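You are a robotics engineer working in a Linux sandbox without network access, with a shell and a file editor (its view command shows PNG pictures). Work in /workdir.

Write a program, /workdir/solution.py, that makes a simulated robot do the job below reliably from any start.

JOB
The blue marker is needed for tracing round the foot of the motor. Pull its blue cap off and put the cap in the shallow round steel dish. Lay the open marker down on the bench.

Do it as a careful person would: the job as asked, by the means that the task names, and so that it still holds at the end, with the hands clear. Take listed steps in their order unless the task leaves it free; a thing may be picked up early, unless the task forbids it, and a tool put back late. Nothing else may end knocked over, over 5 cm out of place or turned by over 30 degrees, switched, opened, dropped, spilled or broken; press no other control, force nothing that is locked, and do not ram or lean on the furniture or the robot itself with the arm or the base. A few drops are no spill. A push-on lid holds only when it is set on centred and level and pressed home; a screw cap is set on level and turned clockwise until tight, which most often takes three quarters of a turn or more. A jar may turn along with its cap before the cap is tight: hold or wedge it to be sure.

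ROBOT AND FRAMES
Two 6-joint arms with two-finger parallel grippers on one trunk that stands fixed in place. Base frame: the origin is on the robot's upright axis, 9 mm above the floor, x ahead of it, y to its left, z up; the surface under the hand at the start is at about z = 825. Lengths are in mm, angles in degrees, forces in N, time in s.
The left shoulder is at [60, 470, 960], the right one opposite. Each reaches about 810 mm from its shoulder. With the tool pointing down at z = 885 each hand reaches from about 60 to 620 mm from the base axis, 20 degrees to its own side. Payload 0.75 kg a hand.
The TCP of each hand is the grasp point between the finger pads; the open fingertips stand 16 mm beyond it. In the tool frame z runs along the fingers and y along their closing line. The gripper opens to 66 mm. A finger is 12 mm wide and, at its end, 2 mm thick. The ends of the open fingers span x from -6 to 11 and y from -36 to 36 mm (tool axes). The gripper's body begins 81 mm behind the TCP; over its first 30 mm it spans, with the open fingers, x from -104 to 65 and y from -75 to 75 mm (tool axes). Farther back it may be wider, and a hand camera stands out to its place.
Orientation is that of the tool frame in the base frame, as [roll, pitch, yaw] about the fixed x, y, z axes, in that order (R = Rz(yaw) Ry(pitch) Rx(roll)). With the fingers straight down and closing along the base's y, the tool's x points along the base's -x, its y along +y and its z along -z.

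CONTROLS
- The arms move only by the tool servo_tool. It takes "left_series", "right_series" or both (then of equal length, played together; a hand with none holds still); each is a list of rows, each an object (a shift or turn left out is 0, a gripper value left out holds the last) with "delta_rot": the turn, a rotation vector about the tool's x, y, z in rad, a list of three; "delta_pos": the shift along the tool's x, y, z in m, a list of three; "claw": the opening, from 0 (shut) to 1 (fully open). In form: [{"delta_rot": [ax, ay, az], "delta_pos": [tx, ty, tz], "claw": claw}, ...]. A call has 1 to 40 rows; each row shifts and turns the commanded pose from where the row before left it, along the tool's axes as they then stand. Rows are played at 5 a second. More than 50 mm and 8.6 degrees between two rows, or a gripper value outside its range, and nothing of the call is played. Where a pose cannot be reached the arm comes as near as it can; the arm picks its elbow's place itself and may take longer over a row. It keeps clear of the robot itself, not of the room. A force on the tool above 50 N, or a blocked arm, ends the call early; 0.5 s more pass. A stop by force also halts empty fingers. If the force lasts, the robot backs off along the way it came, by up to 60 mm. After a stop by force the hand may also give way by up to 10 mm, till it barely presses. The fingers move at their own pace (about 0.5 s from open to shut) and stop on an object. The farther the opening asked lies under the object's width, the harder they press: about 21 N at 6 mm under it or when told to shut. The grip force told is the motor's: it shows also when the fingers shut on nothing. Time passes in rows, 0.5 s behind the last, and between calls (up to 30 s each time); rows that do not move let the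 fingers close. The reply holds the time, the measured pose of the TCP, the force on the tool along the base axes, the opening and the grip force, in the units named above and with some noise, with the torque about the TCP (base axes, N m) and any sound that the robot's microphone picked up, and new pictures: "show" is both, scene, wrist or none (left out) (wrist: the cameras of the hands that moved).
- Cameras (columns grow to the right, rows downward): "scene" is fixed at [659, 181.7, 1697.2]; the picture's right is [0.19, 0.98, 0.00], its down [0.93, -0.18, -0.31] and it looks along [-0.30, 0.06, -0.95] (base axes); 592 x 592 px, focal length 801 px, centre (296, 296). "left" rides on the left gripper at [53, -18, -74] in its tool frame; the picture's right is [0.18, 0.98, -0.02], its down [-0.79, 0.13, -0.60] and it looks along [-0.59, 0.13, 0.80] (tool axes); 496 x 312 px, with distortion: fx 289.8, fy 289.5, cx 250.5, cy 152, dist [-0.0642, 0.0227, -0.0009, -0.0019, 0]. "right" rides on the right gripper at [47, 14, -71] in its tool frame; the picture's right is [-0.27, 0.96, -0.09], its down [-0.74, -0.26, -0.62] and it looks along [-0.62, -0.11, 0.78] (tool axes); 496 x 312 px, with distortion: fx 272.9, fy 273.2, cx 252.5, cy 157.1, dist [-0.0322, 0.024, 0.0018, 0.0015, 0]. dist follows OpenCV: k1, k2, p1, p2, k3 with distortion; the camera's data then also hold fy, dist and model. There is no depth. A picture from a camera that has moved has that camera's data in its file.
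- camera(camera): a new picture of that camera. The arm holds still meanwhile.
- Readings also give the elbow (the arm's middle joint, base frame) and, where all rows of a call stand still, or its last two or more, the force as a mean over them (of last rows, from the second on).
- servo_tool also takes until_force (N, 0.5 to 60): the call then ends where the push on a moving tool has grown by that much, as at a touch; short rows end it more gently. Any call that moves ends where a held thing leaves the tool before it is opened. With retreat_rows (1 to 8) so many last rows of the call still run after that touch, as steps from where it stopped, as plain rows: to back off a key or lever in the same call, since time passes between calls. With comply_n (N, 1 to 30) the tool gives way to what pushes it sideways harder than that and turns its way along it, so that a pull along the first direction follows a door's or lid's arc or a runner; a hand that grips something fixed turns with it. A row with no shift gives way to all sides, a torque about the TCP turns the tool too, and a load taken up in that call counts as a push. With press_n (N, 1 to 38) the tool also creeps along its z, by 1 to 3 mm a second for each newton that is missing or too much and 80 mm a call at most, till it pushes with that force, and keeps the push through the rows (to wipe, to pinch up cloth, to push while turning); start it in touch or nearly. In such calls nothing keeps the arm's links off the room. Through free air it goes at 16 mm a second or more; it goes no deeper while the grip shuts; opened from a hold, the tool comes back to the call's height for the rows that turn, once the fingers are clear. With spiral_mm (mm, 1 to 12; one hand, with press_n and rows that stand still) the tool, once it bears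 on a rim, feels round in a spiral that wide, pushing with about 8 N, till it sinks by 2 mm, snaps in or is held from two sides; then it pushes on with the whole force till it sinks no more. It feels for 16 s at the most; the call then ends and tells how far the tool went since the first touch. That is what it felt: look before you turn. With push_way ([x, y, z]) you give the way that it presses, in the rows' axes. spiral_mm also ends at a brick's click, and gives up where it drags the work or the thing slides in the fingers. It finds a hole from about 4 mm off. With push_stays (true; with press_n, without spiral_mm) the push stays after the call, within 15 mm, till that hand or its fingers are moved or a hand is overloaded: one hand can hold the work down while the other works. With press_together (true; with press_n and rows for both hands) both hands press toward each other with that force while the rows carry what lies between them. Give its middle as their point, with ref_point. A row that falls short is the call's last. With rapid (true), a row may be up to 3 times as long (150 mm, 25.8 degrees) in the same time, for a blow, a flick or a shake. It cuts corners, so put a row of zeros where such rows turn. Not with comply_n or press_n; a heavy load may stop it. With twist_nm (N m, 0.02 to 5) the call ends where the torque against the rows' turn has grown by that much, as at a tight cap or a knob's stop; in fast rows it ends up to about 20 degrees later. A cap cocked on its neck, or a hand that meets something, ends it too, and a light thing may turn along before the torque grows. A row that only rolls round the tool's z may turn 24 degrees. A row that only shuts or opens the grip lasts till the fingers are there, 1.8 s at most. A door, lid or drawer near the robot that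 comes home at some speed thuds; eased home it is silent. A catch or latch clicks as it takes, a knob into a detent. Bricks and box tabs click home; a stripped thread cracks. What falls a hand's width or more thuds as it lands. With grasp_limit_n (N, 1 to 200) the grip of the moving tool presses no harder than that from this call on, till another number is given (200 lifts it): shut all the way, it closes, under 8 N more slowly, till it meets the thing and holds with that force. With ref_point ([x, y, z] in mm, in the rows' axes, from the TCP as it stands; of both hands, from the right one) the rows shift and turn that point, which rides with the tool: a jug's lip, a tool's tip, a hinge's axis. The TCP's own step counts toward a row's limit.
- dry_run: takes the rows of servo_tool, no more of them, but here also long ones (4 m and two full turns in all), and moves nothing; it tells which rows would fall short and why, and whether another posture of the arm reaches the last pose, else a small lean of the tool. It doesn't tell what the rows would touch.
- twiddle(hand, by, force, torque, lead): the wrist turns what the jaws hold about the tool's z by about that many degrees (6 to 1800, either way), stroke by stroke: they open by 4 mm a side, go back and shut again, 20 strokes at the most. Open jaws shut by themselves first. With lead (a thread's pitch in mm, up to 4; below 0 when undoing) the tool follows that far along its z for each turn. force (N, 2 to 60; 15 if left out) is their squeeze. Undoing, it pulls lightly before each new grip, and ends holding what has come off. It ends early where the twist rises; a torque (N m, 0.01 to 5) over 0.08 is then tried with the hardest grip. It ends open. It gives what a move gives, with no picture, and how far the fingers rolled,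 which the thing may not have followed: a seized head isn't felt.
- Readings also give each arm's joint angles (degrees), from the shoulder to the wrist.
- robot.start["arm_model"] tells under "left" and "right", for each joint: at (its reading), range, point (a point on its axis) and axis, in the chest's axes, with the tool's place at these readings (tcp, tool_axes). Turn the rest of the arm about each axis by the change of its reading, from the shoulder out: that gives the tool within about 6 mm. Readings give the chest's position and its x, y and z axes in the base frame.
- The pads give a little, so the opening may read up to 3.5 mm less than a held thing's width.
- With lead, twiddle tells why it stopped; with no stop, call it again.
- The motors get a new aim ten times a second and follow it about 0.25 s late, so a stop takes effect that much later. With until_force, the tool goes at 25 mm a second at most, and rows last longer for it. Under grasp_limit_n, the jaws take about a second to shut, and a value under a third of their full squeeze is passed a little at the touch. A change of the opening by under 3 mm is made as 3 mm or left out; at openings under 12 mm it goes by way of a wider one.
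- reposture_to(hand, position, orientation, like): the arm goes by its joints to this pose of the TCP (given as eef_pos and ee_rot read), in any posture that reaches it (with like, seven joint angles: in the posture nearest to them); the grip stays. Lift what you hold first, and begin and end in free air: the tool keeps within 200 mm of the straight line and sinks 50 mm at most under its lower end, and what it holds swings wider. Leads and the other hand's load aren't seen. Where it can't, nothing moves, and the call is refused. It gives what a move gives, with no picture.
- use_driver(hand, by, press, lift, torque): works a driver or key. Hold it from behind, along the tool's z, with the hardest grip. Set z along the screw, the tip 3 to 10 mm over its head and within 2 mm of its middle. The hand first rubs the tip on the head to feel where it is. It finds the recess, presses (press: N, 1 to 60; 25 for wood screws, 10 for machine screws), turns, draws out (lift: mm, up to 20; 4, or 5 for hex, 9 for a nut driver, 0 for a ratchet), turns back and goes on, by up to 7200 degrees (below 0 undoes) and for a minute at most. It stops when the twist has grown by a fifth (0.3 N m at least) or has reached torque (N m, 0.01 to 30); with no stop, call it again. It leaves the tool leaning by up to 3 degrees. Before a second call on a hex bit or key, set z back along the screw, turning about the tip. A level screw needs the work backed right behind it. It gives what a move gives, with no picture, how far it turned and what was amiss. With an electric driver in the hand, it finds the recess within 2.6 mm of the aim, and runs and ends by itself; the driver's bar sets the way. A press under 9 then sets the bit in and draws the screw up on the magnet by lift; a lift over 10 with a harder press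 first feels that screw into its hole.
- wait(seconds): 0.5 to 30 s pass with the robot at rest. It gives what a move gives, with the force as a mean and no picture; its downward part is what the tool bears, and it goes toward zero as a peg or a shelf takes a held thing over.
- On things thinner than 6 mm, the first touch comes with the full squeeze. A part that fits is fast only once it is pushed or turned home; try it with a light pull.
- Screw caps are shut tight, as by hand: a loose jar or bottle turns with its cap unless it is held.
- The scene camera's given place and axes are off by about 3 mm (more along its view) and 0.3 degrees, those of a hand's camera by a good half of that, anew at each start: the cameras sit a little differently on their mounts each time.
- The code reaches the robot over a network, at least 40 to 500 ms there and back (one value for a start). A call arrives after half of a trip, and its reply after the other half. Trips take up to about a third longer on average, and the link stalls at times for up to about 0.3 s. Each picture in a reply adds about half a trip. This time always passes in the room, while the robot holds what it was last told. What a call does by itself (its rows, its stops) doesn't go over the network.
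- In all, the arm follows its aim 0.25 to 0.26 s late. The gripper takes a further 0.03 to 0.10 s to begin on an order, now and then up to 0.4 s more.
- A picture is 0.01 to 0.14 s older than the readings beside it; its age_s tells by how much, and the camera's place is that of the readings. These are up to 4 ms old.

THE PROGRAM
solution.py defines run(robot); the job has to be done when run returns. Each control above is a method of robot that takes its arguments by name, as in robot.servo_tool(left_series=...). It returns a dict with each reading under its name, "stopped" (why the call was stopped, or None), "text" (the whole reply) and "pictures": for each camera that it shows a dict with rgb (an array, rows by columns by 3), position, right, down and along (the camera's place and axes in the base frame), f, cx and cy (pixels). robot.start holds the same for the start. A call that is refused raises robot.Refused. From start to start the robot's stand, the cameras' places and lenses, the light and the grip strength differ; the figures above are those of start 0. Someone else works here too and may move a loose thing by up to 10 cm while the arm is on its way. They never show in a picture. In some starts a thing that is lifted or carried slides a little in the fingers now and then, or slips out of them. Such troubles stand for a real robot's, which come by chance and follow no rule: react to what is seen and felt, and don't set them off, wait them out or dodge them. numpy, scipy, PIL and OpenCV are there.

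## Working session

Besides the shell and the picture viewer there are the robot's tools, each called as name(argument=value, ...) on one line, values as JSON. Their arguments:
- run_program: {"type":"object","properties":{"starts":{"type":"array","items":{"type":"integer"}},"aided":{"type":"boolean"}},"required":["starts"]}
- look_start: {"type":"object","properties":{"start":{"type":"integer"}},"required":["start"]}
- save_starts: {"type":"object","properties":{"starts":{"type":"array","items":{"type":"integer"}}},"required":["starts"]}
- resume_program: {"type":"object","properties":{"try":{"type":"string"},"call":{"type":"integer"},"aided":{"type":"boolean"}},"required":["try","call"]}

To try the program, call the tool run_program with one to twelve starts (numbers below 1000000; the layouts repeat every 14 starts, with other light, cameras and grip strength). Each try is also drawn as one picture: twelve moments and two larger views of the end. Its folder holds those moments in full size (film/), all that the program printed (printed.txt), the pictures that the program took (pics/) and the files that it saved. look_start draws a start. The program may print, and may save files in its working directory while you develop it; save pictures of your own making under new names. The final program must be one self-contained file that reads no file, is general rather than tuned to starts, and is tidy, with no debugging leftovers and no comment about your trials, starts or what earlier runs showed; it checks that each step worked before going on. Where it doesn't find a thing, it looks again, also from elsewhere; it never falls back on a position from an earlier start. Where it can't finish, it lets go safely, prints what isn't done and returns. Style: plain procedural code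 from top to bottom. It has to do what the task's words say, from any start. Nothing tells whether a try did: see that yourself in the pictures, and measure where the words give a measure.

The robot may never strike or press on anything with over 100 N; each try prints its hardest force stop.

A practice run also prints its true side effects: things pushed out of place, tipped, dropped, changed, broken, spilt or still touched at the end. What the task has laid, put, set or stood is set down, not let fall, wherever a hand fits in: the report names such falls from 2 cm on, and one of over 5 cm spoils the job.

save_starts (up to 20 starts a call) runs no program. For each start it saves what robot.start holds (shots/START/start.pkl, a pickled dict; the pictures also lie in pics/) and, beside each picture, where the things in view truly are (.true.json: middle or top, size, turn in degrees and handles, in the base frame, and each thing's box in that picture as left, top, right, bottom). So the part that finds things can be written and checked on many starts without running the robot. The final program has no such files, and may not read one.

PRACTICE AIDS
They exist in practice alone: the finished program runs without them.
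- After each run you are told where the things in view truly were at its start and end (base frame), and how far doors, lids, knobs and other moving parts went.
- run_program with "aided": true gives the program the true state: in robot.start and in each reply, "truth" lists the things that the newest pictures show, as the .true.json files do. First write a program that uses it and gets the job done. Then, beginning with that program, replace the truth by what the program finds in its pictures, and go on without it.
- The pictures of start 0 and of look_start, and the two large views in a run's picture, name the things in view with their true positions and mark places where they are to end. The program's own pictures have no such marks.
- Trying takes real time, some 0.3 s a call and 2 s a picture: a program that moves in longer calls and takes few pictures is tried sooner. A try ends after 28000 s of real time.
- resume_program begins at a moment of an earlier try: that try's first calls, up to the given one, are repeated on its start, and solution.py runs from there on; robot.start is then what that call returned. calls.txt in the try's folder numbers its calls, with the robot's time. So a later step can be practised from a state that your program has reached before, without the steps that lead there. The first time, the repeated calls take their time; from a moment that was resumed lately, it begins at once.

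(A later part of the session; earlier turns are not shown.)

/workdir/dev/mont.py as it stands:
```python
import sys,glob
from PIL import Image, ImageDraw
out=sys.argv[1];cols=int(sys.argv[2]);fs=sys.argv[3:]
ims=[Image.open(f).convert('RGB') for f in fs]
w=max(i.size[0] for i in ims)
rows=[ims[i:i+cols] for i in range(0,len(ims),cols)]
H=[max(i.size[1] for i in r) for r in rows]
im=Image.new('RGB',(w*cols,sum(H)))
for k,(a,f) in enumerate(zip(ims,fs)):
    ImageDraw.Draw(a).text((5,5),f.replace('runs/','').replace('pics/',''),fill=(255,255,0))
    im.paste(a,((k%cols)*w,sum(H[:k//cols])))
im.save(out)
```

```bash
cd /workdir && cat dev/p4_job.py; cat dev/dbg.py; cat dev/build.sh
```

```text
# ---------------------------------------------------------------- gripping

def grip_axes(hand, forward, lean, roll, skew=0.0):
    """Tool axes for a grip across a rod: leaning along it, rolled and skewed to the hand's own side."""
    angles = np.broadcast_arrays(-skew * SIDE[hand], -roll * SIDE[hand], 180.0 - lean)
    return axes_along(forward) @ turn("ZXY", np.array(angles).T)


def grip_pose(point, axes, grip):
    return point - axes @ grip, axes


def outward(hand, place):
    return unit((place - shoulder(hand)) * [1, 1, 0])


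def lean_of(held):
    return np.degrees(np.arctan(-held["axis"][2] / held["axis"][0]))


def away_from(axis, pose):
    """The way from a rod's axis straight out toward the hand that grips it."""
    return unit(axis * (pose[1][:, 2] @ axis) - pose[1][:, 2])


def holder_of(world, kind):
    return next((hand for hand, rod in world["held"].items() if rod and rod["kind"] == kind), None)


def clearance(world, hand, poses, floor):
    """For a stack of poses: how near the hand's body and camera come to the dish's rim or the bench."""
    balls = np.vstack([HAND_BALLS, np.r_[world["camera"][hand], 14]])
    centres = poses[0][:, None] + balls[:, :3] @ poses[1].swapaxes(1, 2)
    rim, radius = world["dish"]
    beside = np.linalg.norm((centres - rim)[..., :2], axis=2) - radius
    above = np.maximum(centres[..., 2] - rim[2], 0)
    return np.min(np.minimum(np.hypot(beside, above), centres[..., 2] - floor) - balls[:, 3], axis=1)


def plan_grip(world, hand, rod, parts, skews):
    """The best pose for the fingertips round a lying rod: within reach, clear of the dish, little turned."""
    lean, roll, skew, part = np.array(list(itertools.product(range(8, 47, 2), range(-15, 16, 3), skews, parts))).T
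    poses = grip_pose(point_on(rod, part[:, None]), grip_axes(hand, rod["axis"], lean, roll, skew), TIP_GRIP)
    room, over = clearance(world, hand, poses, middle(rod)[2] + 5), overreach(hand, poses)
    wanted = 12 if rod["kind"] == "cap" else 33
    cost = (((lean - wanted) / 4) ** 2 + (roll / 8) ** 2 + (np.sin(np.radians(skew)) / 0.14) ** 2
            + ((part - parts[0]) / 0.03) ** 2 + (2 * over) ** 2 + ((25 - room).clip(0) / 4) ** 2)
    k = cost.argmin()
    dbg('plan', hand, 'lean %d roll %d skew %d part %.2f cost %d room %d over %.1f' % (lean[k], roll[k], skew[k], part[k], cost[k], room[k], over[k]))  #DBG
    return (poses[0][k], poses[1][k]), part[k], skew[k]


def close_on(world, hand, rod, grip):
    """Shut the fingers on a rod and note how it lies in them."""
    set_opening(world, hand, 0)
    if not EMPTY_OPENING < opening_of(world, hand) < 0.18 * rod["length"]:
        set_opening(world, hand, 36)
        return False
    rod = rod_in_tool(rod, pose_of(world, hand))
    part = (grip - rod["rear"]) @ rod["axis"] / rod["length"]
    axis = unit(rod["axis"] * [1, 0, 1])
    world["held"][hand] = dict(rod, axis=axis, rear=grip - part * rod["length"] * axis, part=part)
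    dbg('held', hand, float(part), 'off', point_on(rod, part) - grip, 'lean', float(lean_of(world["held"][hand])))  #DBG
    return True


def rise(world, hand):
    """Take a hand that is low over the bench up to where it can travel."""
    for height, back, pace in ((65, 6, 10), (125, 40, 20)):
        pose = pose_of(world, hand)
        climb = world["level"] + height - pose[0][2]
        if climb > 25:
            move(world, {hand: shifted(pose, climb * UP - back * outward(hand, pose[0]))}, pace=pace)


def stand_back(world, hands):
    """Take hands out of the way: empty ones to their shoulders, loaded ones aside over the bench."""
    goals = {}
    for hand in hands:
        rise(world, hand)
        if world["held"][hand]:
            goal = world["meeting"] + [-40, 230 * SIDE[hand], 30], grip_axes(hand, FORWARD, 15, 40)
        else:
            goal = np.array([270, 400 * SIDE[hand], world["level"] + 210]), turn("ZY", [-20 * SIDE[hand], 165])
        if np.linalg.norm((goal[0] - pose_of(world, hand)[0])[:2]) > 25:
            goals[hand] = goal
    if goals:
        move(world, goals, opening=FULL_OPENING, pace=28)


# ---------------------------------------------------------------- finding things

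def nearest_hand(hands, place):
    return min(hands, key=lambda hand: np.linalg.norm(place - shoulder(hand)))


def look_at(world, hand, place, height, behind=0.8):
    """A picture of a place from a hand's camera, taken from as near to it as the arm gets."""
    way = outward(hand, place)
    position = place - behind * height * way
    position[2] = world["level"] + height
    reach = np.linalg.norm((position - shoulder(hand))[:2])
    poses = [(position + (other - reach) * way, turn("ZY", [heading(way), 165])) for other in range(200, 660, 10)]
    pose = min(poses, key=lambda pose: np.linalg.norm(pose[0] - position) + 50 * overreach(hand, pose))
    move(world, {hand: pose}, opening=FULL_OPENING, pace=28)
    return photo(world, hand)


def search_places(world):
    """Places from which the hands' cameras cover the bench within reach."""
    return [np.array([x, y, world["level"]]) for x, y in
            ((620, 0), (640, 250), (660, 480), (420, 250), (420, 0), (420, -250), (660, -480), (640, -250))]


def loose_rods(world, picture, kind, covers=()):
    """What a picture shows of this kind, leaving out what a hand holds and what has the wrong size."""
    rods = lying_rods(picture, kind, world["level"], covers)
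    for hand, held in world["held"].items():
        if held:
            toward = middle(rod_in_base(held, pose_of(world, hand))) - picture["position"]
            rods = [rod for rod in rods if np.linalg.norm(np.cross(unit(middle(rod) - picture["position"]), toward)) > 75]
    dbg('  loose', kind, [(middle(r).round().tolist(), round(r["length"]), r["dbg"]) for r in rods])  #DBG
    if world["length"]:
        rods = [rod for rod in rods if 0.78 < rod["length"] / world["length"] < 1.45]
    return rods


def search(world, kind):
    """Find a thing that lies about. Returns the free hand next to it and the rod in its readings, or None."""
    stand_back(world, SIDE)
    scene = photo(world, "scene")
    free = [hand for hand in SIDE if not world["held"][hand]]
    sightings = loose_rods(world, scene, kind)[:2]
    for place, sighting in itertools.zip_longest([middle(rod) for rod in sightings] + search_places(world), sightings):
        for height in (190, 130):
            hand = nearest_hand(free, place)
            stand_back(world, [OTHER[hand]])
            picture = look_at(world, hand, place, height)
            rods = loose_rods(world, picture, kind, finger_covers(world, hand))
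            if not rods:
                break
            length = world["length"] or USUAL_LENGTH
            if sighting and not world["length"]:
                length, miss = length_from_two_views(scene, sighting, picture, rods[0])
                dbg('two views', float(length), float(miss))  #DBG
                if miss > 35:
                    return None
            rod = rescaled(picture, rods[0], length / rods[0]["length"])
            place = middle(rod)
            if not world["length"]:
                world["level"] = place[2]
            dbg_fit(world, hand, picture, [], rod, rod, 1, [], 0, 0)  #DBG
        else:
            world["length"] = length
            world["dish"] = find_dish(scene, world["level"] + RIM_HEIGHT) or world["dish"]
            return hand, rod
    return None


def sight_dish(world, hand, place):
    """With a hand brought up to a place, look for the dish by the scene camera, else by the hand's."""
    height = world["level"] + RIM_HEIGHT
    picture = look_at(world, hand, place, 190, behind=0.35)
    dish = find_dish(photo(world, "scene"), height) or find_dish(picture, height)
    world["dish"] = dish or world["dish"]
    return bool(dish)


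def search_dish(world):
    for place in search_places(world):
        hand = nearest_hand(SIDE, place)
        stand_back(world, [OTHER[hand]])
        if sight_dish(world, hand, place):
            return


# ---------------------------------------------------------------- handling things

def pick_up(world, hand, rod):
    """Take a lying rod with the fingertips and lift it."""
    parts = [CAP_PART] if rod["kind"] == "cap" else [MIDDLE_PART, MIDDLE_PART + 0.04, REAR_PART]
    skews = np.arange(-12, 13, 4)
    pose, part, skew = plan_grip(world, hand, rod, parts, np.r_[skews, skews + 180])
    skews = skews + 180 * (skew > 90)
    move(world, {hand: shifted(pose, 100 * UP - 35 * outward(hand, pose[0]))})
    for height, opening, shift in ((48, FULL_OPENING, (6, 10, 8)), (22, 34, 4)):
        move(world, {hand: shifted(pose, height * UP)}, opening=opening, pace=12)
        rod = sight_rod(world, hand, rod, shift, 3)
        if not rod:
            return False
        pose = plan_grip(world, hand, rod, [part], skews)[0]
    if not sink_to_touch(world, hand, shifted(pose, 8 * UP), 30):
        return False
    if not close_on(world, hand, sight_rod(world, hand, rod, 3, 2) or rod, TIP_GRIP):
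        return False
    if not world["spot"]:
        world["spot"] = hand, rod_in_base(world["held"][hand], pose_of(world, hand))
        world["meeting"] = np.array([np.clip(world["dish"][0][0] + 45, 445, 495), 0, world["level"] + 140])
    rise(world, hand)
    return bool(world["held"][hand])


def set_down(world, hand, rod):
    """Lay what a hand holds where this rod is, by touch, and leave it."""
    held = world["held"][hand]
    pose = plan_grip(world, hand, rod, [held["part"]], [0 if held["axis"][0] < 0 else 180])[0]
    for height, back in ((world["level"] + 120 - pose[0][2], 35), (50, 0)):
        move(world, {hand: shifted(pose, height * UP - back * outward(hand, pose[0]))})
        if not world["held"][hand]:
            return False
    if rod["kind"] == "cap": photo(world, hand); photo(world, "scene")  #DBG
    if not sink_to_touch(world, hand, shifted(pose, 20 * UP), 50) or not world["held"][hand]:
        return False
    world["held"][hand] = None
    set_opening(world, hand, 0.14 * held["length"] + 10)
    rise(world, hand)
    return True


def let_go(world, hand):
    """Leave a rod to the other hand."""
    pose, held = pose_of(world, hand), world["held"][hand]
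    if held and world["held"][OTHER[hand]]:
        world["held"][hand] = None
        set_opening(world, hand, 44)
        move(world, {hand: shifted(pose, 70 * away_from(pose[1] @ held["axis"], pose))})


def plan_meeting(world, hand, part, lean):
    """Where the other hand is to hold its rod out, and from where this one first looks at it.

    The rod points ahead between the hands, turned so that no wrist is straight or twisted far.
    """
    holder = OTHER[hand]
    held = world["held"][holder]
    plans = []
    for swing, shift in itertools.product(range(-8, 25, 4), (0, 15, -15, 30)):
        ahead = turn("z", SIDE[hand] * swing)[:, 0]
        offer = grip_pose(world["meeting"] + shift * FORWARD, grip_axes(holder, ahead, lean_of(held), MEET_ROLL),
                          point_on(held, (part + held["part"]) / 2))
        rod, axes = rod_in_base(held, offer), grip_axes(hand, ahead, lean, MEET_ROLL)
        view = grip_pose(point_on(rod, 0.4 + 0.25 * part), axes, np.array([-52.0, 0, 95]))
        grip = grip_pose(point_on(rod, part), axes, PAD_GRIP)
        cost = overreach(hand, shifted(grip, 50 * ahead)) + abs(shift) / 5 + abs(swing) / 20
        for each, pose in ((holder, offer), (hand, view), (hand, grip)):
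            twist, bend = joints_of_pose(each, pose)[3:5]
            cost += 3 * overreach(each, pose) + max(0, 27 - bend) ** 2 / 10 + (SIDE[each] * twist / 30 + 3) ** 2
        plans.append((cost, offer, view))
    return min(plans, key=lambda plan: plan[0])[1:]


def take_over(world, hand, part=None, lean=10):
    """Grip the rod that the other hand holds out; with no part given, where its barrel is free."""
    holder = OTHER[hand]
    held = world["held"][holder]
    if not held:
        return False
    part = part or (REAR_PART if held["part"] > 0.33 else MIDDLE_PART)
    offer, view = plan_meeting(world, hand, part, lean)
    if not move(world, {hand: view, holder: offer}, opening=FULL_OPENING):
        return False
    dbg([joints_of_pose(h, pose_of(world, h)).astype(int) for h in SIDE])  #DBG
    rod = sight_rod(world, hand, rod_in_base(held, offer), 20, 8)
    for back in (30, 0, 0, None):
        if not rod or not world["held"][holder]:
            return False
        axes = grip_axes(hand, np.sign(rod["axis"][0]) * rod["axis"], lean, MEET_ROLL)
        pose = grip_pose(point_on(rod, part), axes, PAD_GRIP)
        miss = np.linalg.norm(pose[0] - pose_of(world, hand)[0])
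        if miss < 4 or back is None:
            return miss < 9 and close_on(world, hand, rod, PAD_GRIP)
        move(world, {hand: shifted(pose, back * away_from(rod["axis"], pose))}, opening=50, pace=12)
        rod = sight_rod(world, hand, rod, 4, 3)


def pull_apart(world, hand):
    """Draw the cap in this hand off the barrel in the other. Returns whether the two parted."""
    holder, held = OTHER[hand], world["held"]
    starts = {each: pose_of(world, each) for each in SIDE}
    axis = unit(sum(starts[each][1] @ held[each]["axis"] for each in SIDE))
    parted = False
    for stroke in (35, 50):
        move(world, {hand: shifted(starts[hand], stroke * axis), holder: shifted(starts[holder], -stroke * axis)},
             pace=3, free=False)
        gained = (pose_of(world, hand)[0] - starts[hand][0] - pose_of(world, holder)[0] + starts[holder][0]) @ axis
        clear = gained > 50 and all(held.values())
        parted = parted or clear or "pop" in str(world["reply"].get("heard"))
        if clear or not all(held.values()):
            break
    for each, kind in ((hand, "cap"), (holder, "barrel")):
        if parted and held[each]:
            held[each]["kind"] = kind
    return parted


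# ---------------------------------------------------------------- the job
# Each step starts from whatever the hands hold by then, so it can be tried again.

def uncap(world):
    held = world["held"]
    if not any(held.values()):
        found = search(world, "marker")
        if found and not world["dish"]:
            search_dish(world)
            return False
        if not found or not pick_up(world, *found):
            return False
    hand = nearest_hand(SIDE, world["dish"][0])
    holder = OTHER[hand]
    if not held[holder] and not take_over(world, holder):
        return False
    if held[hand] and held[hand]["part"] < CAP_PART - 0.08:
        let_go(world, hand)
    if not held[hand] and not take_over(world, hand, CAP_PART):
        return False
    if all(held.values()) and pull_apart(world, hand):
        return True
    if all(held.values()):
        let_go(world, holder if held[holder]["part"] > 0.33 else hand)
    return False


def lies_in(dish, rod):
    return np.linalg.norm((middle(rod) - dish[0])[:2]) < dish[1] - 10


def stow_cap(world):
    if not holder_of(world, "cap"):
        found = search(world, "cap")
        if found and lies_in(world["dish"], found[1]):
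            return True
        if not found or not pick_up(world, *found):
            return False
    hand = holder_of(world, "cap")
    rise(world, hand)
    stand_back(world, [OTHER[hand]])
    if not sight_dish(world, hand, world["dish"][0]) or not world["held"][hand]:
        return False
    place = world["dish"][0] - 22 * UP
    axis = -np.sign(world["held"][hand]["axis"][0]) * outward(hand, place)
    cap = make_rod("cap", place, axis, world["length"])
    if not set_down(world, hand, cap):
        return False
    sight_dish(world, hand, place)
    cap = sight_rod(world, hand, cap, (20, 20, 8), 30)
    return bool(cap) and lies_in(world["dish"], cap)


def lay_marker(world):
    if not holder_of(world, "barrel"):
        found = search(world, "barrel")
        if not found or not pick_up(world, *found):
            return False
    hand, spot = world["spot"]
    if not world["held"][hand] and not take_over(world, hand, lean=24):
        return False
    let_go(world, OTHER[hand])
    rise(world, hand)
    stand_back(world, [OTHER[hand]])
    held = world["held"][hand]
    if not held:
        return False
    way = -np.sign(held["axis"][0] * (spot["axis"] @ outward(hand, middle(spot))))
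    barrel = dict(make_rod("marker", middle(spot), unit(way * spot["axis"] * [1, 1, 0]), spot["length"]), kind="barrel")
    if not set_down(world, hand, barrel):
        return False
    picture = look_at(world, hand, middle(barrel), 130)
    return bool(loose_rods(world, picture, "barrel", finger_covers(world, hand)))


def put_away(world):
    """Lay whatever the hands still hold on the bench below them, and take the hands clear."""
    if holder_of(world, "marker"):
        let_go(world, "left")
    stand_back(world, SIDE)
    for hand, held in world["held"].items():
        if held:
            rod = rod_in_base(held, pose_of(world, hand))
            place = np.r_[middle(rod)[:2], world["level"] + 25]
            set_down(world, hand, make_rod(rod["kind"], place, unit(rod["axis"] * [1, 1, 0]), rod["length"]))
    stand_back(world, SIDE)


def new_world(robot):
    """All that the program knows: of the arms, of what they hold, and of the things on the bench."""
    world = {"robot": robot, "reply": robot.start, "aim": {}, "trail": {}, "camera": {}, "held": dict.fromkeys(SIDE),
             "length": None, "dish": None, "spot": None, "meeting": None}
    for hand in SIDE:
        position, axes = pose_of(world, hand)
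        q = joints_of_pose(hand, (position, axes))
        sag = np.clip(q[1] + q[2] + q[4] - 180, 0, 1.3)
        world["aim"][hand] = pose_of_joints(hand, q - sag * np.array([0, 0.5, 0.5, 0, 0, 0]))
        world["trail"][hand] = FIRST_TRAIL.copy()
        picture = robot.start["pictures"][hand]
        world["camera"][hand] = (picture["position"] - 11 * picture["along"] - position) @ axes
    world["level"] = min(pose_of(world, hand)[0][2] for hand in SIDE) - 190
    return world


def run(robot):
    world = new_world(robot)
    steps = [(uncap, "pulling the cap off"), (stow_cap, "putting the cap in the dish"),
             (lay_marker, "laying the open marker down")]
    for _ in range(ATTEMPTS):
        dbg('STEP', steps[0][1])  #DBG
        try:
            if steps[0][0](world):
                steps.pop(0)
        except robot.Refused as refusal:
            print("A move was refused:", refusal)
        if not steps:
            break
    try:
        put_away(world)
    except robot.Refused as refusal:
        print("The hands could not be taken clear:", refusal)
    print("Not done: " + "; ".join(name for _, name in steps) if steps else "Done.")


import pickle
np.set_printoptions(precision=1, suppress=True, linewidth=220)
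LOG = {'moves': [], 'fits': [], 'replies': []}
LINES = []
def dbg(*a):
    LINES.append(' '.join(('%.2f' % x if isinstance(x, float) else str(x)) for x in a))
def dbg_move(world, hand, goal, aim, way, short, free, whole):
    r = world['reply']; p = pose_of(world, hand)
    LOG['moves'].append(dict(hand=hand, q=joints_of_pose(hand, p), cmd=joints_of_pose(hand, aim), way=way, short=short, free=free, whole=whole, err=p[0] - goal[0], t=r['time']))
    dbg('#%d t%.0f' % (len(LOG['replies']), r['time']), hand[0], goal[0], 'err', p[0] - goal[0], 'lag', joints_of_pose(hand, aim) - joints_of_pose(hand, p), 'F', np.round(r[hand + '_force']).astype(int), 'op', r[hand + '_opening'], '' if whole else ('CUT', r['stopped']))
def dbg_fit(world, hand, picture, edge, guess, rod, share, covers, shift, swing):
    im = cv2.resize(np.ascontiguousarray(picture['rgb'][..., ::-1]), None, fx=1, fy=1)
    for r, c in ((guess, (0, 0, 255)), (rod, (0, 255, 0))):
        cv2.polylines(im, [cv2.convexHull((project(picture, rod_surface(r)) * 16).astype(np.int32))], True, c, 1, cv2.LINE_AA, 4)
    for e in edge[::3]: cv2.circle(im, (int(e[0] + .5), int(e[1] + .5)), 0, (0, 255, 255), -1)
    cv2.imwrite('fit%03d.png' % len(LOG['replies']), im)
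    t = rod_in_tool(rod, pose_of(world, hand))
    LOG['fits'].append(dict(hand=hand, picture=picture, guess=guess, rod=rod, covers=covers, shift=shift, swing=swing, pose=pose_of(world, hand), n=len(LOG['replies'])))
    dbg('  fit#%d' % len(LOG['replies']), hand[0], rod['kind'], middle(rod), 'moved', middle(rod) - middle(guess), 'head %.1f dip %.1f' % (heading(rod['axis']), np.degrees(np.arcsin(rod['axis'][2]))), 'share', float(share), 'tool', point_on(t, .5), np.round(t['axis'] * 100))
class Spy:
    def __init__(self, robot): self.r = robot; self.start = robot.start; self.Refused = robot.Refused
    def __getattr__(self, name):
        def call(**kw):
            r = getattr(self.r, name)(**kw)
            LOG['replies'].append(r)
            extra = [l for l in r['text'].split('\n') if not l.startswith(('time', 'left_', 'right_', 'chest', 'pictures', 'taken')) and 'joints allow' not in l and l.strip()]
            if extra: dbg('  TEXT', extra)
            if r.get('truth'):
                now = ' '.join('%s %s %d/%d' % (t['name'][-4:], np.array(t['centre']).astype(int), t['yaw'], t['tilt']) for t in r['truth'] if 'marker' in t['name'] or 'dish' in t['name'])
                if now != LOG.get('last'): dbg('  truth', now)
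                LOG['last'] = now
            return r
        return call
real_run = run
def run(robot):
    LOG['start'] = robot.start
    try:
        real_run(Spy(robot))
    finally:
        open('dbg.txt', 'w').write('\n'.join(LINES) + '\n')
        pickle.dump(LOG, open('log.pkl', 'wb'))
#!/bin/bash
cd /workdir
if [ "$1" = final ]; then cat dev/p[1-9]_*.py | grep -v '#DBG' > solution.py; else cat dev/p[1-9]_*.py dev/dbg.py > solution.py; fi
python3 -c "import ast;ast.parse(open('solution.py').read())"; wc -l solution.py
```

```bash
cd /workdir && cat dev/brief.py; cut -c1-210 runs/012_start13/dbg.txt | head -150
```

```text
import sys,re
for d in sys.argv[1:]:
    print('==',d)
    for l in open(d+'/dbg.txt'):
        if re.match(r'(STEP|held|LOST|sight none|two views|  TEXT|  dish|\[array)',l) or 'CUT' in l: print(re.sub(' +',' ',l.rstrip())[:170])
STEP pulling the cap off
  truth rker [600  54 804] 105/90
#1 t4 l [ 270.   400.  1077.6] err [ 0.3 -0.3  1.4] lag [-0.5 -0.8  0.3  0.4 -0.3 -0.4] F [ 8 -4  6] op 66.00 
#1 t4 r [ 270.  -400.  1077.6] err [-1.  -0.4  0.2] lag [ 0.6 -0.5 -0.1 -0.4 -0.3  0.7] F [8 4 6] op 66.00 
  loose marker [([609.0, 44.0, 868.0], 113, [1.0, 0.77])]
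  truth rker [600  54 804] 105/90 dish [406  20 832] -80/0  cap [647  66 804] 105/90
#3 t8 l [ 486.6  138.9 1057.6] err [ 0.8 -0.6 -0.1] lag [-0.2  0.1 -0.8 -0.3  0.3  0.1] F [-18  14 -11] op 66.00 
  loose marker [([573.0, 76.0, 868.0], 97, [1.0, 0.97])]
two views 123.08 9.99
  fit#4 l marker [613.2  50.8 801.6] moved [0. 0. 0.] head 15.9 dip 0.6 share 1.00 tool [-81.1   6.2 286.9] [-58.  80.  15.]
  truth rker [600  54 804] 105/90  cap [647  66 804] 105/90 dish [406  20 832] -80/0
#5 t11 l [530.2 113.7 931.6] err [-1.4 -2.3 -1.3] lag [ 0.1  0.  -0.8 -0.1 -0.3  0.1] F [-17  13  -2] op 66.00 
  loose marker [([611.0, 51.0, 802.0], 123, [1.0, 0.93])]
two views 123.44 9.25
  fit#6 l marker [611.4  50.5 800.9] moved [0. 0. 0.] head 16.7 dip 1.7 share 1.00 tool [-65.9   1.8 151.4] [-58.  81.  12.]
  dish [409.   19.  852.9] 74.50 0.25
plan left lean 34 roll 9 skew 12 part 0.53 cost 10 room 14 over 0.0
#7 t15 l [584.5  73.8 910.3] err [ 0.5  0.2 -0.7] lag [-0.2 -0.1 -0.6  0.4  0.  -0.4] F [-16  16  -1] op 66.00 
#8 t18 l [612.4  52.8 858.3] err [-1.4 -0.7 -2.6] lag [-0.  -0.2 -0.7  0.3  0.2 -0.1] F [-23  21   0] op 66.00 
  fit#9 l marker [611.6  54.5 801. ] moved [0.2 4.  0.1] head 15.4 dip 1.9 share 1.00 tool [30.3 10.6 44.3] [-84.  18.  51.]
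plan left lean 32 roll 9 skew 12 part 0.53 cost 8 room 16 over 0.0
#10 t20 l [612.9  56.7 832.5] err [-1.   0.2 -1.2] lag [ 0.1 -0.2  0.4 -0.1 -0.6  0.3] F [ 4 -3  4] op 34.10 
  fit#11 l marker [612.   54.4 802.5] moved [ 0.4 -0.1  1.5] head 15.4 dip 0.8 share 1.00 tool [16.1  1.7 24. ] [-84.  20.  51.]
plan left lean 30 roll 12 skew 12 part 0.53 cost 9 room 16 over 0.0
#12 t22 l [613.9  57.3 819.9] err [-1.6  0.7 -0.3] lag [ 0.2  0.3 -0.6 -0.6 -0.3  0.1] F [ 10 -12  10] op 35.10 
#13 t24 l [613.9  57.3 813.7] err [ 0.2 -1.5  6.6] lag [ 0.1  0.3 -0.5  0.4 -0.7 -0.3] F [-22  18   8] op 34.60 
#14 t26 l [613.9  57.3 807.4] err [ 0.6 -2.4 12.6] lag [ 0.2  1.1 -0.3  0.2 -0.3 -0.1] F [-14   9  14] op 34.30 
  fit#15 l marker [612.4  54.7 802.5] moved [0.4 0.3 0. ] head 15.3 dip 0.4 share 1.00 tool [10.8  3.6 13.4] [-86.  21.  47.]
  TEXT ['stops so far: 1, the hardest at 50 N', 'stopped in row 1 (left hand): the force on the tool passed its limit at 50 N (the readings are from after the stop); the commanded pose is now the measured one']
  truth rker [601  55 804] 93/90  cap [649  57 804] 93/90 dish [406  20 832] -80/0
opening left 0 23.90 0.00 [615.6  53.5 819.4] stopped in row 1 (left hand): the force on the tool passed its limit at 50 N (the readings are from after the stop); the commanded pose is now the measured one
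  TEXT ['stops so far: 1, the hardest at 50 N']
opening left 36 35.10 0.00 [615.   50.8 820.7] None
STEP pulling the cap off
  TEXT ['stops so far: 1, the hardest at 50 N']
#18 t32 l [610.2  54.4 865.9] err [ 0.9 -1.3 26.3] lag [ 0.1 -0.6 -0.  -0.2 -0.1  0.1] F [ 20 -18  -4] op 35.60 
  TEXT ['stops so far: 1, the hardest at 50 N']
#19 t33 l [579.2  77.2 925.9] err [-1.  -2.  13.6] lag [-0.  -0.4  0.3  0.7 -0.7 -0.7] F [ 21 -18   0] op 35.60 
  TEXT ['stops so far: 1, the hardest at 50 N']
  truth rker [601  55 804] 93/90 dish [406  20 832] -80/0
#20 t38 l [ 270.   400.  1010.9] err [0.4 0.7 4.5] lag [-1.1  1.2  0.5  1.1 -0.1 -1.6] F [ 9 -4  3] op 65.50 
  loose marker [([606.0, 58.0, 801.0], 124, [1.0, 0.77])]
  TEXT ['stops so far: 1, the hardest at 50 N']
  truth rker [601  55 804] 93/90 dish [406  20 832] -80/0  cap [649  57 804] 93/90
#22 t42 l [482.9 150.5 990.9] err [-3.7 -1.4 16.9] lag [ 0.1  2.3 -0.8  0.  -0.2  0. ] F [-13  12  -4] op 65.50 
  loose marker [([614.0, 51.0, 801.0], 123, [1.0, 0.97])]
  fit#23 l marker [614.5  50.8 800.5] moved [0. 0. 0.] head 3.9 dip 1.4 share 1.00 tool [-100.6    1.2  246.6] [-73.  65.  20.]
  TEXT ['stops so far: 1, the hardest at 50 N']
  truth rker [601  55 804] 93/90  cap [649  57 804] 93/90 dish [406  20 832] -80/0
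#24 t45 l [530.6 114.2 930.9] err [-1.6 -3.5  6.3] lag [ 0.4  2.2 -0.8 -0.3  0.1 -0.1] F [-20  14  -5] op 65.50 
  loose marker [([612.0, 51.0, 801.0], 123, [1.0, 0.9])]
  fit#25 l marker [612.9  50.7 799.9] moved [0. 0. 0.] head 4.2 dip 2.1 share 1.00 tool [-61.8   2.1 160.2] [-73.  66.  17.]
  dish [409.   19.  852.9] 74.50 0.25
plan left lean 34 roll 3 skew 12 part 0.53 cost 5 room 17 over 0.0
  TEXT ['stops so far: 1, the hardest at 50 N']
#26 t49 l [586.2  72.8 909.4] err [ 1.3 -2.5  3.6] lag [ 0.1  1.8 -0.2  0.1 -0.5 -0.5] F [-12  12   0] op 65.50 
  TEXT ['stops so far: 1, the hardest at 50 N']
#27 t51 l [614.2  51.7 857.4] err [-2.5 -2.3 -0.4] lag [ 0.3  2.2 -1.1 -0.1  0.4  0. ] F [-22  21   1] op 65.50 
  fit#28 l marker [612.4  53.7 801.1] moved [-0.5  3.   1.2] head 2.9 dip 2.2 share 1.00 tool [32.7  7.  45. ] [-82.  19.  54.]
plan left lean 32 roll 3 skew 12 part 0.53 cost 4 room 19 over 0.0
  TEXT ['stops so far: 1, the hardest at 50 N']
#29 t54 l [614.   54.6 832.6] err [ 0.7 -2.4  0.7] lag [ 0.3  1.8 -0.5 -0.1 -0.1 -0. ] F [-24  20   1] op 33.50 
  fit#30 l marker [612.9  53.6 802.6] moved [ 0.5 -0.1  1.6] head 3.1 dip 1.3 share 1.00 tool [19.   2.6 24.1] [-82.  21.  53.]
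plan left lean 34 roll 3 skew 12 part 0.53 cost 5 room 18 over 0.0
  TEXT ['stops so far: 1, the hardest at 50 N']
#31 t56 l [614.4  54.6 820.1] err [-0.7  1.9 -2.1] lag [ 0.1 -0.5  0.7  0.7 -1.  -0.7] F [ 13 -12  -4] op 33.50 
  TEXT ['stops so far: 1, the hardest at 50 N']
#32 t58 l [614.4  54.6 813.8] err [-0.6  1.2  3.1] lag [ 0.2  2.2  0.4 -0.1 -1.1 -0.4] F [-12  10  10] op 34.10 
  TEXT ['stops so far: 1, the hardest at 50 N']
#33 t60 l [614.4  54.6 807.6] err [-0.4  0.8  9.1] lag [ 0.3  2.9  0.2 -0.4 -1.2 -0.2] F [-2 -2 16] op 34.80 
  fit#34 l marker [613.5  53.8 803.4] moved [0.6 0.2 0.8] head 3.1 dip 0.7 share 1.00 tool [ 8.  -1.1 10.7] [-81.  20.  55.]
  TEXT ['stops so far: 1, the hardest at 50 N']
  truth rker [603  62 804] 80/90  cap [650  54 804] 80/90 dish [406  20 832] -80/0
opening left 0 13.50 24.20 [616.3  57.3 817.1] None
held left 0.54 off [ 2.1 -2.2  3.9] lean 34.39
  TEXT ['stops so far: 1, the hardest at 50 N']
  truth rker [596  68 845] 80/91  cap [643  60 845] 80/91 dish [406  20 832] -80/0
#36 t64 l [611.5  60.9 865.9] err [-1.8  2.4 -7.5] lag [ 0.1 -0.7  0.1  0.  -0.  -0.2] F [ 21 -18  -6] op 13.50 
  TEXT ['stops so far: 1, the hardest at 50 N']
  truth rker [564  92 911] 81/91  cap [611  85 910] 81/91 dish [406  20 832] -80/0
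#37 t66 l [577.5  87.1 925.9] err [-0.3  1.4 -2.4] lag [ 0.1 -0.5  0.2 -0.  -0.3  0. ] F [ 15 -12  -4] op 13.50 
  TEXT ['stops so far: 1, the hardest at 50 N']
  truth rker [464  -2 937] 80/89  cap [512 -10 937] 80/89 dish [406  20 832] -80/0
#38 t71 r [388.2 -68.7 975.3] err [-1.2  2.8 -1.8] lag [ 0.1 -0.1 -0.7  0.8  0.1 -0.9] F [-12  -9   2] op 66.00 
#38 t71 l [478.9   5.2 944.7] err [-0.2  1.6 -3.6] lag [ 0.1  0.  -0.   0.   0.2 -0.1] F [ 12 -10  -8] op 13.50 
[array([ -42,   30,   96, -130,   22,   63]), array([ 40,  11, 116, 109,  30, -40])]
  fit#39 r marker [480.2   0.9 937.7] moved [ 5.6  3.8 -3.2] head -11.7 dip 0.4 share 0.99 tool [-67.8   0.2  99.2] [-99.  -1.  10.]
  TEXT ['stops so far: 1, the hardest at 50 N']
#40 t74 r [429.2 -21.5 951.7] err [-1.   0.4 -2. ] lag [ 0.2 -0.1 -0.7  1.6 -0.1 -2. ] F [ -9 -13   3] op 49.90 
  fit#41 r marker [478.8  -3.  938.3] moved [-1.4 -3.9  0.6] head -10.5 dip 0.2 share 0.99 tool [-40.    1.2  37.6] [-98.   1.  19.]
  TEXT ['stops so far: 1, the hardest at 50 N']
#42 t77 r [433.3   0.4 940.3] err [-1.2  0.5 -1.3] lag [ 0.1 -0.1 -0.8  0.7  0.  -0.8] F [-10 -13   2] op 49.90 
  fit#43 r marker [478.7  -5.1 938.2] moved [-0.1 -2.  -0.1] head -9.6 dip -0.2 share 0.98 tool [-45.7   0.   10.8] [-98.  -0.  19.]
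  TEXT ['stops so far: 1, the hardest at 50 N']
  truth rker [464  -2 935] 80/88  cap [511  -9 937] 80/88 dish [406  20 832] -80/0
opening right 0 12.20 23.60 [431.9   2.  940.2] None
held right 0.10 off [-0.7 -1.3 -3.8] lean 10.78
  TEXT ['stops so far: 1, the hardest at 50 N']
  truth rker [464  -2 935] 80/88  cap [511  -9 936] 80/88 dish [406  20 832] -80/0
opening left 44 43.70 0.10 [477.9   7.1 939.9] None
  TEXT ['stops so far: 1, the hardest at 50 N']
#46 t83 l [486.9  70.1 969.6] err [-0.3  0.1 -1.3] lag [ 0.3  0.2  0.  -0.   0.4  0.1] F [ 12 -11  -5] op 43.70 
  TEXT ['stops so far: 1, the hardest at 50 N']
  truth rker [439   0 932] 90/89  cap [487   1 933] 90/89 dish [406  20 832] -80/0
#47 t85 l [402.4  77.2 975.3] err [-0.1  0.3  0.4] lag [ 0.3  0.5  0.1 -0.4  0.4  0.6] F [11 -9 -5] op 65.50 
#47 t85 r [408.3  -4.9 943.1] err [-1.9  1.6 -5.6] lag [-0.1 -2.6  0.2 -0.   0.2 -0.3] F [12 13 -8] op 12.20 
[array([-34,  14, 112, -95,  39,  33]), array([ 42,  26, 101, 103,  33, -37])]
  fit#48 l marker [450.6  -5.9 925.7] moved [ -5.   -5.9 -15.2] head 4.8 dip 2.5 share 0.98 tool [-30.8  11.2 103.5] [-100.   -1.    8.]
  TEXT ['stops so far: 1, the hardest at 50 N']
#49 t89 l [494.3  30.2 942.2] err [-0.7 -0.4  3.7] lag [ 0.2  2.1 -0.4 -1.  -0.5  1. ] F [-12   9   3] op 49.70 
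  fit#50 l marker [449.2  -6.3 927.7] moved [-1.4 -0.5  2. ] head 4.4 dip 2.2 share 1.00 tool [53.3  1.5 27.6] [-98.   1.  17.]
  TEXT ['stops so far: 1, the hardest at 50 N']
#51 t91 l [495.9   2.1 931.7] err [0.2 1.6 0. ] lag [ 0.1  2.2 -0.9 -0.1 -0.3 -0.3] F [-10  10   3] op 49.70 
  fit#52 l marker [448.2  -5.5 928.6] moved [-1.   0.9  0.9] head 4.5 dip 2.1 share 1.00 tool [48.7 -1.3 -3.1] [-98.   1.  17.]
  TEXT ['stops so far: 1, the hardest at 50 N']
  truth rker [439   0 932] 91/89  cap [487   1 932] 91/89 dish [406  20 832] -80/0
opening left 0 13.00 23.70 [496.5   3.2 932.8] None
held left 0.88 off [0.  0.2 0. ] lean 10.03
  TEXT ['heard: pop', 'stops so far: 1, the hardest at 50 N']
  truth rker [406  -2 929] 92/90  cap [521   2 933] 91/89 dish [406  20 832] -80/0
#54 t97 l [531.5   4.6 933.4] err [-0.8 -0.6  0.2] lag [ 0.3  2.1 -0.7 -0.5  0.2  0.6] F [-14   8   2] op 13.00 
#54 t97 r [371.6  -5.  936.8] err [ 1.7 -0.7 -1. ] lag [ 0.2 -2.4  0.1  0.8 -0.1 -1. ] F [12 11 -8] op 12.20 
STEP putting the cap in the dish
  TEXT ['stops so far: 1, the hardest at 50 N']
  truth rker [ 450 -229  971] 81/86  cap [521   2 933] 91/89 dish [406  20 832] -80/0
#55 t100 r [ 414.  -230.   970.9] err [-2.   0.6 -1.6] lag [ 0.1 -2.1 -0.6 -0.6 -0.4  0.4] F [ 6  2 -7] op 12.20 
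  TEXT ['stops so far: 1, the hardest at 50 N']
  truth rker [ 450 -229  971] 81/86  cap [358  83 987] 39/89 dish [406  20 832] -80/0
#56 t105 l [366.   74.6 990.9] err [-2.4 -0.2 -1. ] lag [ 0.4  0.1  0.1 -0.6 -0.2  0.4] F [ 8 -8 -3] op 13.00 
  dish [409.   19.  852.9] 73.50 0.24
plan left lean 12 roll 0 skew 0 part 0.88 cost 0 room 34 over 0.0
  TEXT ['stops so far: 1, the hardest at 50 N']
  truth rker [ 450 -229  971] 81/86  cap [385  51 919] 37/91 dish [406  20 832] -80/0
#59 t109 l [390.8  42.5 920.9] err [-0.6 -0.6  0.5] lag [ 0.4  2.2 -0.8 -0.7 -0.3  0.3] F [-12  13  -1] op 13.00 
  TEXT ['stops so far: 1, the hardest at 50 N']
  truth rker [ 450 -229  971] 81/86  cap [407  24 887] 38/91 dish [406  20 832] -80/0
#60 t111 l [412.2  14.8 890.4] err [-0.2  0.2 -0.1] lag [ 0.5  2.1 -0.7 -0.8 -0.1  0.4] F [-13  16  -1] op 13.00 
  truth rker [ 450 -229  971] 81/86  cap [407  25 887] 38/91 dish [406  20 832] -80/0
  TEXT ['stops so far: 1, the hardest at 50 N']
  truth rker [ 450 -229  971] 81/86  cap [406  25 857] 37/91 dish [406  20 832] -80/0
#63 t114 l [412.2  14.8 860.4] err [-0.7  0.8 -0.3] lag [ 0.4  2.1  0.1 -0.7 -0.6  0.3] F [ 1 -4  5] op 13.00 
  TEXT ['stops so far: 1, the hardest at 50 N']
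  truth rker [ 450 -229  971] 81/86  cap [406  26 852] 37/91 dish [406  20 832] -80/0
#64 t116 l [412.2  14.8 855.3] err [-0.9  1.  -0.9] lag [ 0.4  2.1  0.  -0.7 -0.7  0.2] F [ 2 -3  5] op 13.00 
  TEXT ['stops so far: 1, the hardest at 50 N']
  truth rker [ 450 -229  971] 81/86  cap [406  26 846] 37/92 dish [406  20 832] -80/0
#65 t117 l [412.2  14.8 850.1] err [-1.3  1.8 -1.9] lag [ 0.4  2.1 -0.2 -0.7 -0.5  0.2] F [-2  0  5] op 13.00 
  TEXT ['stops so far: 1, the hardest at 50 N']
  truth rker [ 450 -229  971] 81/86  cap [407  25 842] 37/91 dish [406  20 832] -80/0
#66 t119 l [412.2  14.8 844.9] err [-0.1  0.4  0.1] lag [ 0.4  2.1 -0.  -0.7 -0.6  0.1] F [ 4 -6  7] op 13.00 
```

```bash
cd /workdir && ls runs/012_start13 runs/012_start13/film; ls runs/012_start13/pics | head -80 | tr '\n' ' '
```

```text
runs/012_start13:
calls.txt
dbg.txt
film
film.png
fit004.png
fit006.png
fit009.png
fit011.png
fit015.png
fit023.png
fit025.png
fit028.png
fit030.png
fit034.png
fit039.png
fit041.png
fit043.png
fit048.png
fit050.png
fit052.png
fit073.png
fit075.png
fit077.png
fit079.png
log.pkl
pics
printed.txt
solution.py

runs/012_start13/film:
00_0s.png
01_18s.png
02_29s.png
03_45s.png
04_56s.png
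05_77s.png
06_89s.png
07_106s.png
08_119s.png
09_138s.png
10_155s.png
11_180s.png
000_left.json 000_left.png 000_right.json 000_right.png 000_scene.json 000_scene.png 002_scene.json 002_scene.png 004_left.json 004_left.png 007_left.json 007_left.png 011_left.json 011_left.png 013_left.json 013_left.png 018_left.json 018_left.png 026_scene.json 026_scene.png 028_left.json 028_left.png 031_left.json 031_left.png 035_left.json 035_left.png 037_left.json 037_left.png 042_left.json 042_left.png 049_right.json 049_right.png 051_right.json 051_right.png 054_right.json 054_right.png 060_left.json 060_left.png 063_left.json 063_left.png 065_left.json 065_left.png 072_left.json 072_left.png 073_scene.json 073_scene.png 076_left.json 076_left.png 077_scene.json 077_scene.png 088_left.json 088_left.png 089_scene.json 089_scene.png 090_left.json 090_left.png 092_left.json 092_left.png 095_left.json 095_left.png 097_left.json 097_left.png 117_left.json 117_left.png 
```

```bash
cd /workdir && python3 dev/mont.py view/a.png 2 runs/012_start13/pics/011_left.png runs/012_start13/pics/013_left.png runs/012_start13/pics/018_left.png runs/012_start13/pics/031_left.png runs/012_start13/pics/042_left.png runs/012_start13/pics/117_left.png
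```

```text
(no output)
```

View /workdir/view/a.png

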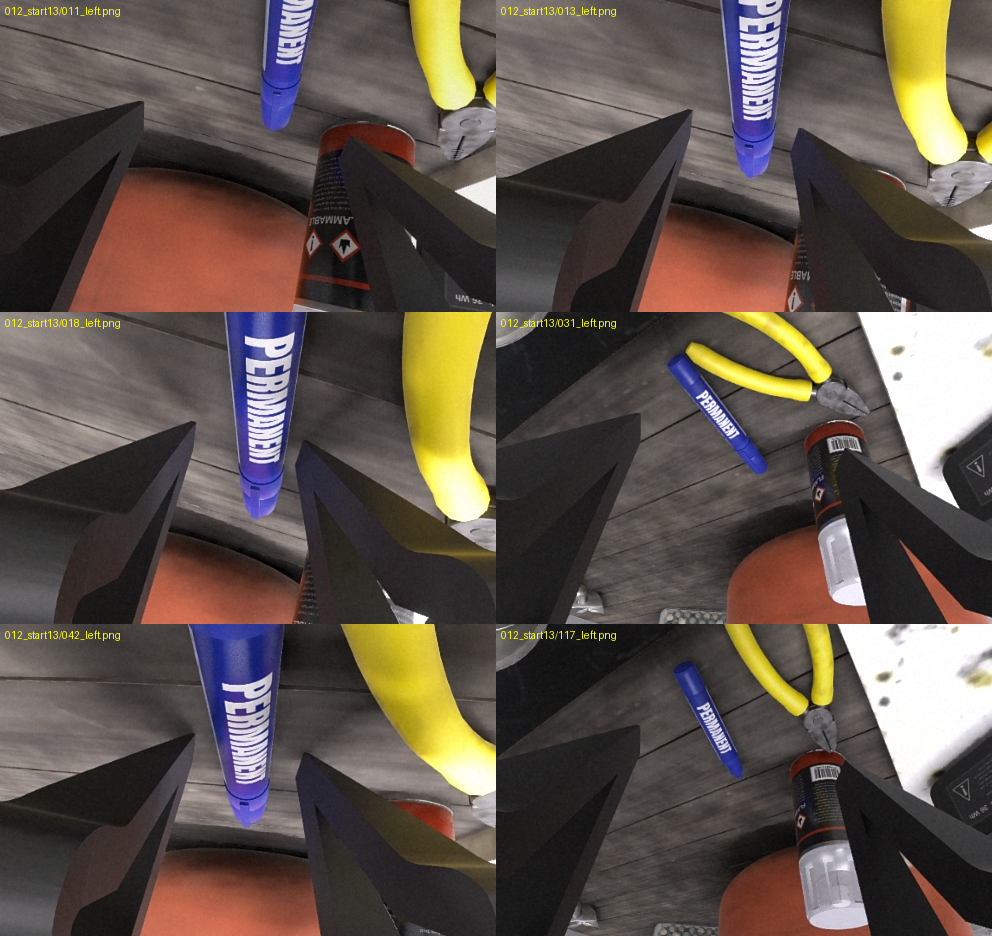

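```bash
cd /workdir && cat dev/plan3.py; cat dev/replay.py; cat dev/sub.py; for d in runs/01[012]_start*; do echo $d $(grep -m3 '^plan' $d/dbg.txt | tail -1) '|' $(grep -m1 '^held' $d/dbg.txt); done
```

```text
import sys;sys.path.insert(0,'/workdir')
from solution import *
def conf(meet,hl,hp,part,lean,roll=66,L=130,dh=0):
    hand,holder='left','right'
    ax=np.array([-np.cos(np.radians(hl)),0,np.sin(np.radians(hl))]);held=dict(kind='marker',axis=ax,rear=TIP_GRIP-hp*L*ax,length=L)
    ahead=turn('z',(hl-lean)/2+dh)[:,0]
    offer=grip_pose(meet,grip_axes(holder,ahead,hl,roll),point_on(held,(part+hp)/2));rod=rod_in_base(held,offer)
    A=grip_axes(hand,ahead,lean,roll)
    P=[(holder,offer),(hand,grip_pose(middle(rod),A,np.array([-60.,0,95]))),(hand,grip_pose(point_on(rod,part),A,PAD_GRIP))]
    if part>.8: P+=[(holder,shifted(offer,-45*ahead)),(hand,shifted(P[2][1],45*ahead))]
    q=np.array([joints_of_pose(h,p) for h,p in P])
    return 'q3>%3d q4<%3d q5>%2d'%(q[:,2].min(),np.abs(q[:,3]).max(),q[:,4].min())
for lean in (12,4):
  print(lean)
  for x,z in ((400,940),(430,940),(460,935),(490,935),(445,1045),(475,1045),(500,1045),(500,1020),(520,1020)):
    m=np.array([x,0,z])
    print(x,z,' | '.join([conf(m,40,.55,.12,lean),conf(m,lean,.12,.87,12),conf(m,lean,.12,.53,24),conf(m,40,.55,.87,12)]))
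"""Replay a run's replies through the current solution, then call a hook at call N."""
import pickle,sys
sys.path.insert(0,'/workdir')
import solution as S, numpy as np
class Stop(Exception): pass
def replay(d,n):
    L=pickle.load(open(d+'/log.pkl','rb'))
    class R:
        start=L['start'];k=0
        class Refused(Exception): pass
        def __getattr__(s,name):
            def call(**kw):
                if R.k==n: raise Stop(kw)
                R.k+=1;return L['replies'][R.k-1]
            return call
    S.dbg_fit=lambda *a:None
    nw=S.new_world;box={}
    def keep(r): box['w']=nw(r);return box['w']
    S.new_world=keep
    try: S.real_run(R())
    except Stop as e: return box['w'],e.args[0]
import re
def put(path,name,new):
    """replace top-level def `name` in path by text new"""
    s=open(path).read()
    m=re.search(r'^def %s\(.*?(?=^(def |# ----|[A-Z_]+ = )|\Z)'%name,s,re.S|re.M)
    assert m,name
    open(path,'w').write(s[:m.start()]+(new.strip('\n')+'\n\n\n' if new.strip() else '')+s[m.end():])
def rep(path,a,b):
    s=open(path).read(); assert s.count(a)==1,(s.count(a),a); open(path,'w').write(s.replace(a,b))
P1,P2,P3,P4=['/workdir/dev/'+f for f in('p1_geom.py','p2_see.py','p3_move.py','p4_job.py')]
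runs/010_start2 plan right lean 36 roll 15 skew 12 part 0.53 cost 27 room 8 over 1.0 | held right 0.57 off [3.1 0.9 5. ] lean 33.81
runs/010_start4 plan left lean 40 roll 6 skew 8 part 0.53 cost 17 room 10 over 0.0 | held left 0.54 off [0.9 0.9 0.9] lean 39.93
runs/010_start8 plan right lean 40 roll 12 skew 12 part 0.53 cost 28 room 6 over 0.2 | held right 0.56 off [ 5.1 -2.1 5.6] lean 39.04
runs/011_start0 plan left lean 30 roll 0 skew 0 part 0.53 cost 0 room 22 over 0.0 | held left 0.54 off [3.9 6. 6.5] lean 30.98
runs/011_start1 plan left lean 32 roll 6 skew 8 part 0.53 cost 3 room 19 over 0.0 | held left 0.53 off [2.4 2.2 3.3] lean 32.05
runs/011_start3 plan left lean 30 roll 0 skew 0 part 0.53 cost 0 room 22 over 0.0 | held left 0.54 off [ 3.1 -2.8 5.2] lean 31.67
runs/011_start5 plan right lean 40 roll 6 skew 12 part 0.53 cost 17 room 12 over 0.7 | held right 0.55 off [ 1.8 -1.1 1.7] lean 40.84
runs/011_start6 plan left lean 32 roll 3 skew 12 part 0.53 cost 4 room 18 over 0.0 | held left 0.54 off [ 2.3 -0.2 3.5] lean 33.21
runs/011_start7 plan right lean 36 roll 0 skew 8 part 0.53 cost 3 room 19 over 0.0 | held right 0.54 off [ 1.8 -9.3 0. ] lean 37.80
runs/012_start10 plan left lean 36 roll 9 skew 12 part 0.53 cost 12 room 13 over 0.0 | held left 0.55 off [2.5 1.1 3.1] lean 35.34
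runs/012_start11 plan left lean 30 roll 0 skew 0 part 0.53 cost 0 room 23 over 0.0 | held left 0.52 off [2.6 5.3 4.8] lean 29.82
runs/012_start12 plan left lean 46 roll 15 skew 12 part 0.53 cost 179 room 7 over 6.0 | held left 0.53 off [2.1 5.7 0.8] lean 40.02
runs/012_start13 plan left lean 30 roll 12 skew 12 part 0.53 cost 9 room 16 over 0.0 | held left 0.54 off [ 2.1 -2.2 3.9] lean 34.39
runs/012_start5 plan right lean 40 roll 6 skew 12 part 0.53 cost 17 room 12 over 0.6 | held right 0.55 off [ 1.8 -1.7 1.5] lean 40.93
runs/012_start9 plan right lean 40 roll 0 skew 0 part 0.53 cost 8 room 16 over 0.2 | held right 0.54 off [ 1.6 -8.5 1.7] lean 41.17
```

```bash
cd /workdir && grep -v 'stops so far' runs/012_start10/dbg.txt | grep -E 'truth|plan|held|STEP' | cut -c1-150 | tail -22; python3 dev/mont.py view/a.png 2 runs/012_start10/film/00* runs/012_start10/film/11* runs/012_start12/film/00* runs/012_start12/film/11*
```

```text
  truth rker [ 443 -229  967] 76/84  cap [390  15 850] 39/91 dish [397  12 829] -74/0
  truth rker [ 443 -229  967] 76/84  cap [388  17 841] 39/91 dish [397  12 829] -74/0
  truth rker [ 443 -229  967] 76/84  cap [389  16 839] 39/91 dish [397  12 829] -74/0
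  truth rker [ 442 -229  967] 76/84  cap [389  16 839] 39/91 dish [397  11 829] -74/0
  truth rker [ 442 -229  967] 76/84  cap [389  15 830] 35/90 dish [401  13 829] -74/0
  truth rker [ 443 -229  967] 76/84  cap [388  18 830] 35/90 dish [400  17 829] -74/0
STEP laying the open marker down
  truth rker [453  -3 930] 81/89  cap [388  18 830] 35/90 dish [400  17 829] -74/0
  truth rker [453  -2 927] 84/91  cap [388  18 830] 35/90 dish [400  17 829] -74/0
held left 0.51 off [-0.4 -1.7 -0.9] lean 24.13
  truth rker [454  -2 927] 84/91  cap [388  18 830] 35/90 dish [400  17 829] -74/0
plan left lean 36 roll 9 skew 0 part 0.51 cost 9 room 14 over 0.0
  truth rker [557  50 907] 96/83 dish [400  17 829] -74/0  cap [388  18 830] 35/90
  truth rker [586  29 854] 96/82 dish [400  17 829] -74/0  cap [388  18 830] 35/90
  truth rker [586  31 820] 96/83 dish [400  17 829] -74/0  cap [388  18 830] 35/90
  truth rker [585  30 814] 96/82 dish [400  17 829] -74/0  cap [388  18 830] 35/90
  truth rker [585  30 812] 96/83 dish [400  17 829] -74/0  cap [388  18 830] 35/90
  truth rker [587  29 808] 96/82 dish [400  17 829] -74/0  cap [388  18 830] 35/90
  truth rker [588  28 808] 96/82 dish [400  17 829] -74/0  cap [388  18 830] 35/90
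  truth rker [590  17 799] -83/90 dish [400  17 829] -74/0  cap [388  18 830] 35/90
  truth rker [589  20 799] -81/90 dish [400  17 829] -74/0  cap [388  18 830] 35/90
  truth rker [589  20 799] -81/90  cap [388  18 830] 35/90 dish [400  17 829] -74/0
```

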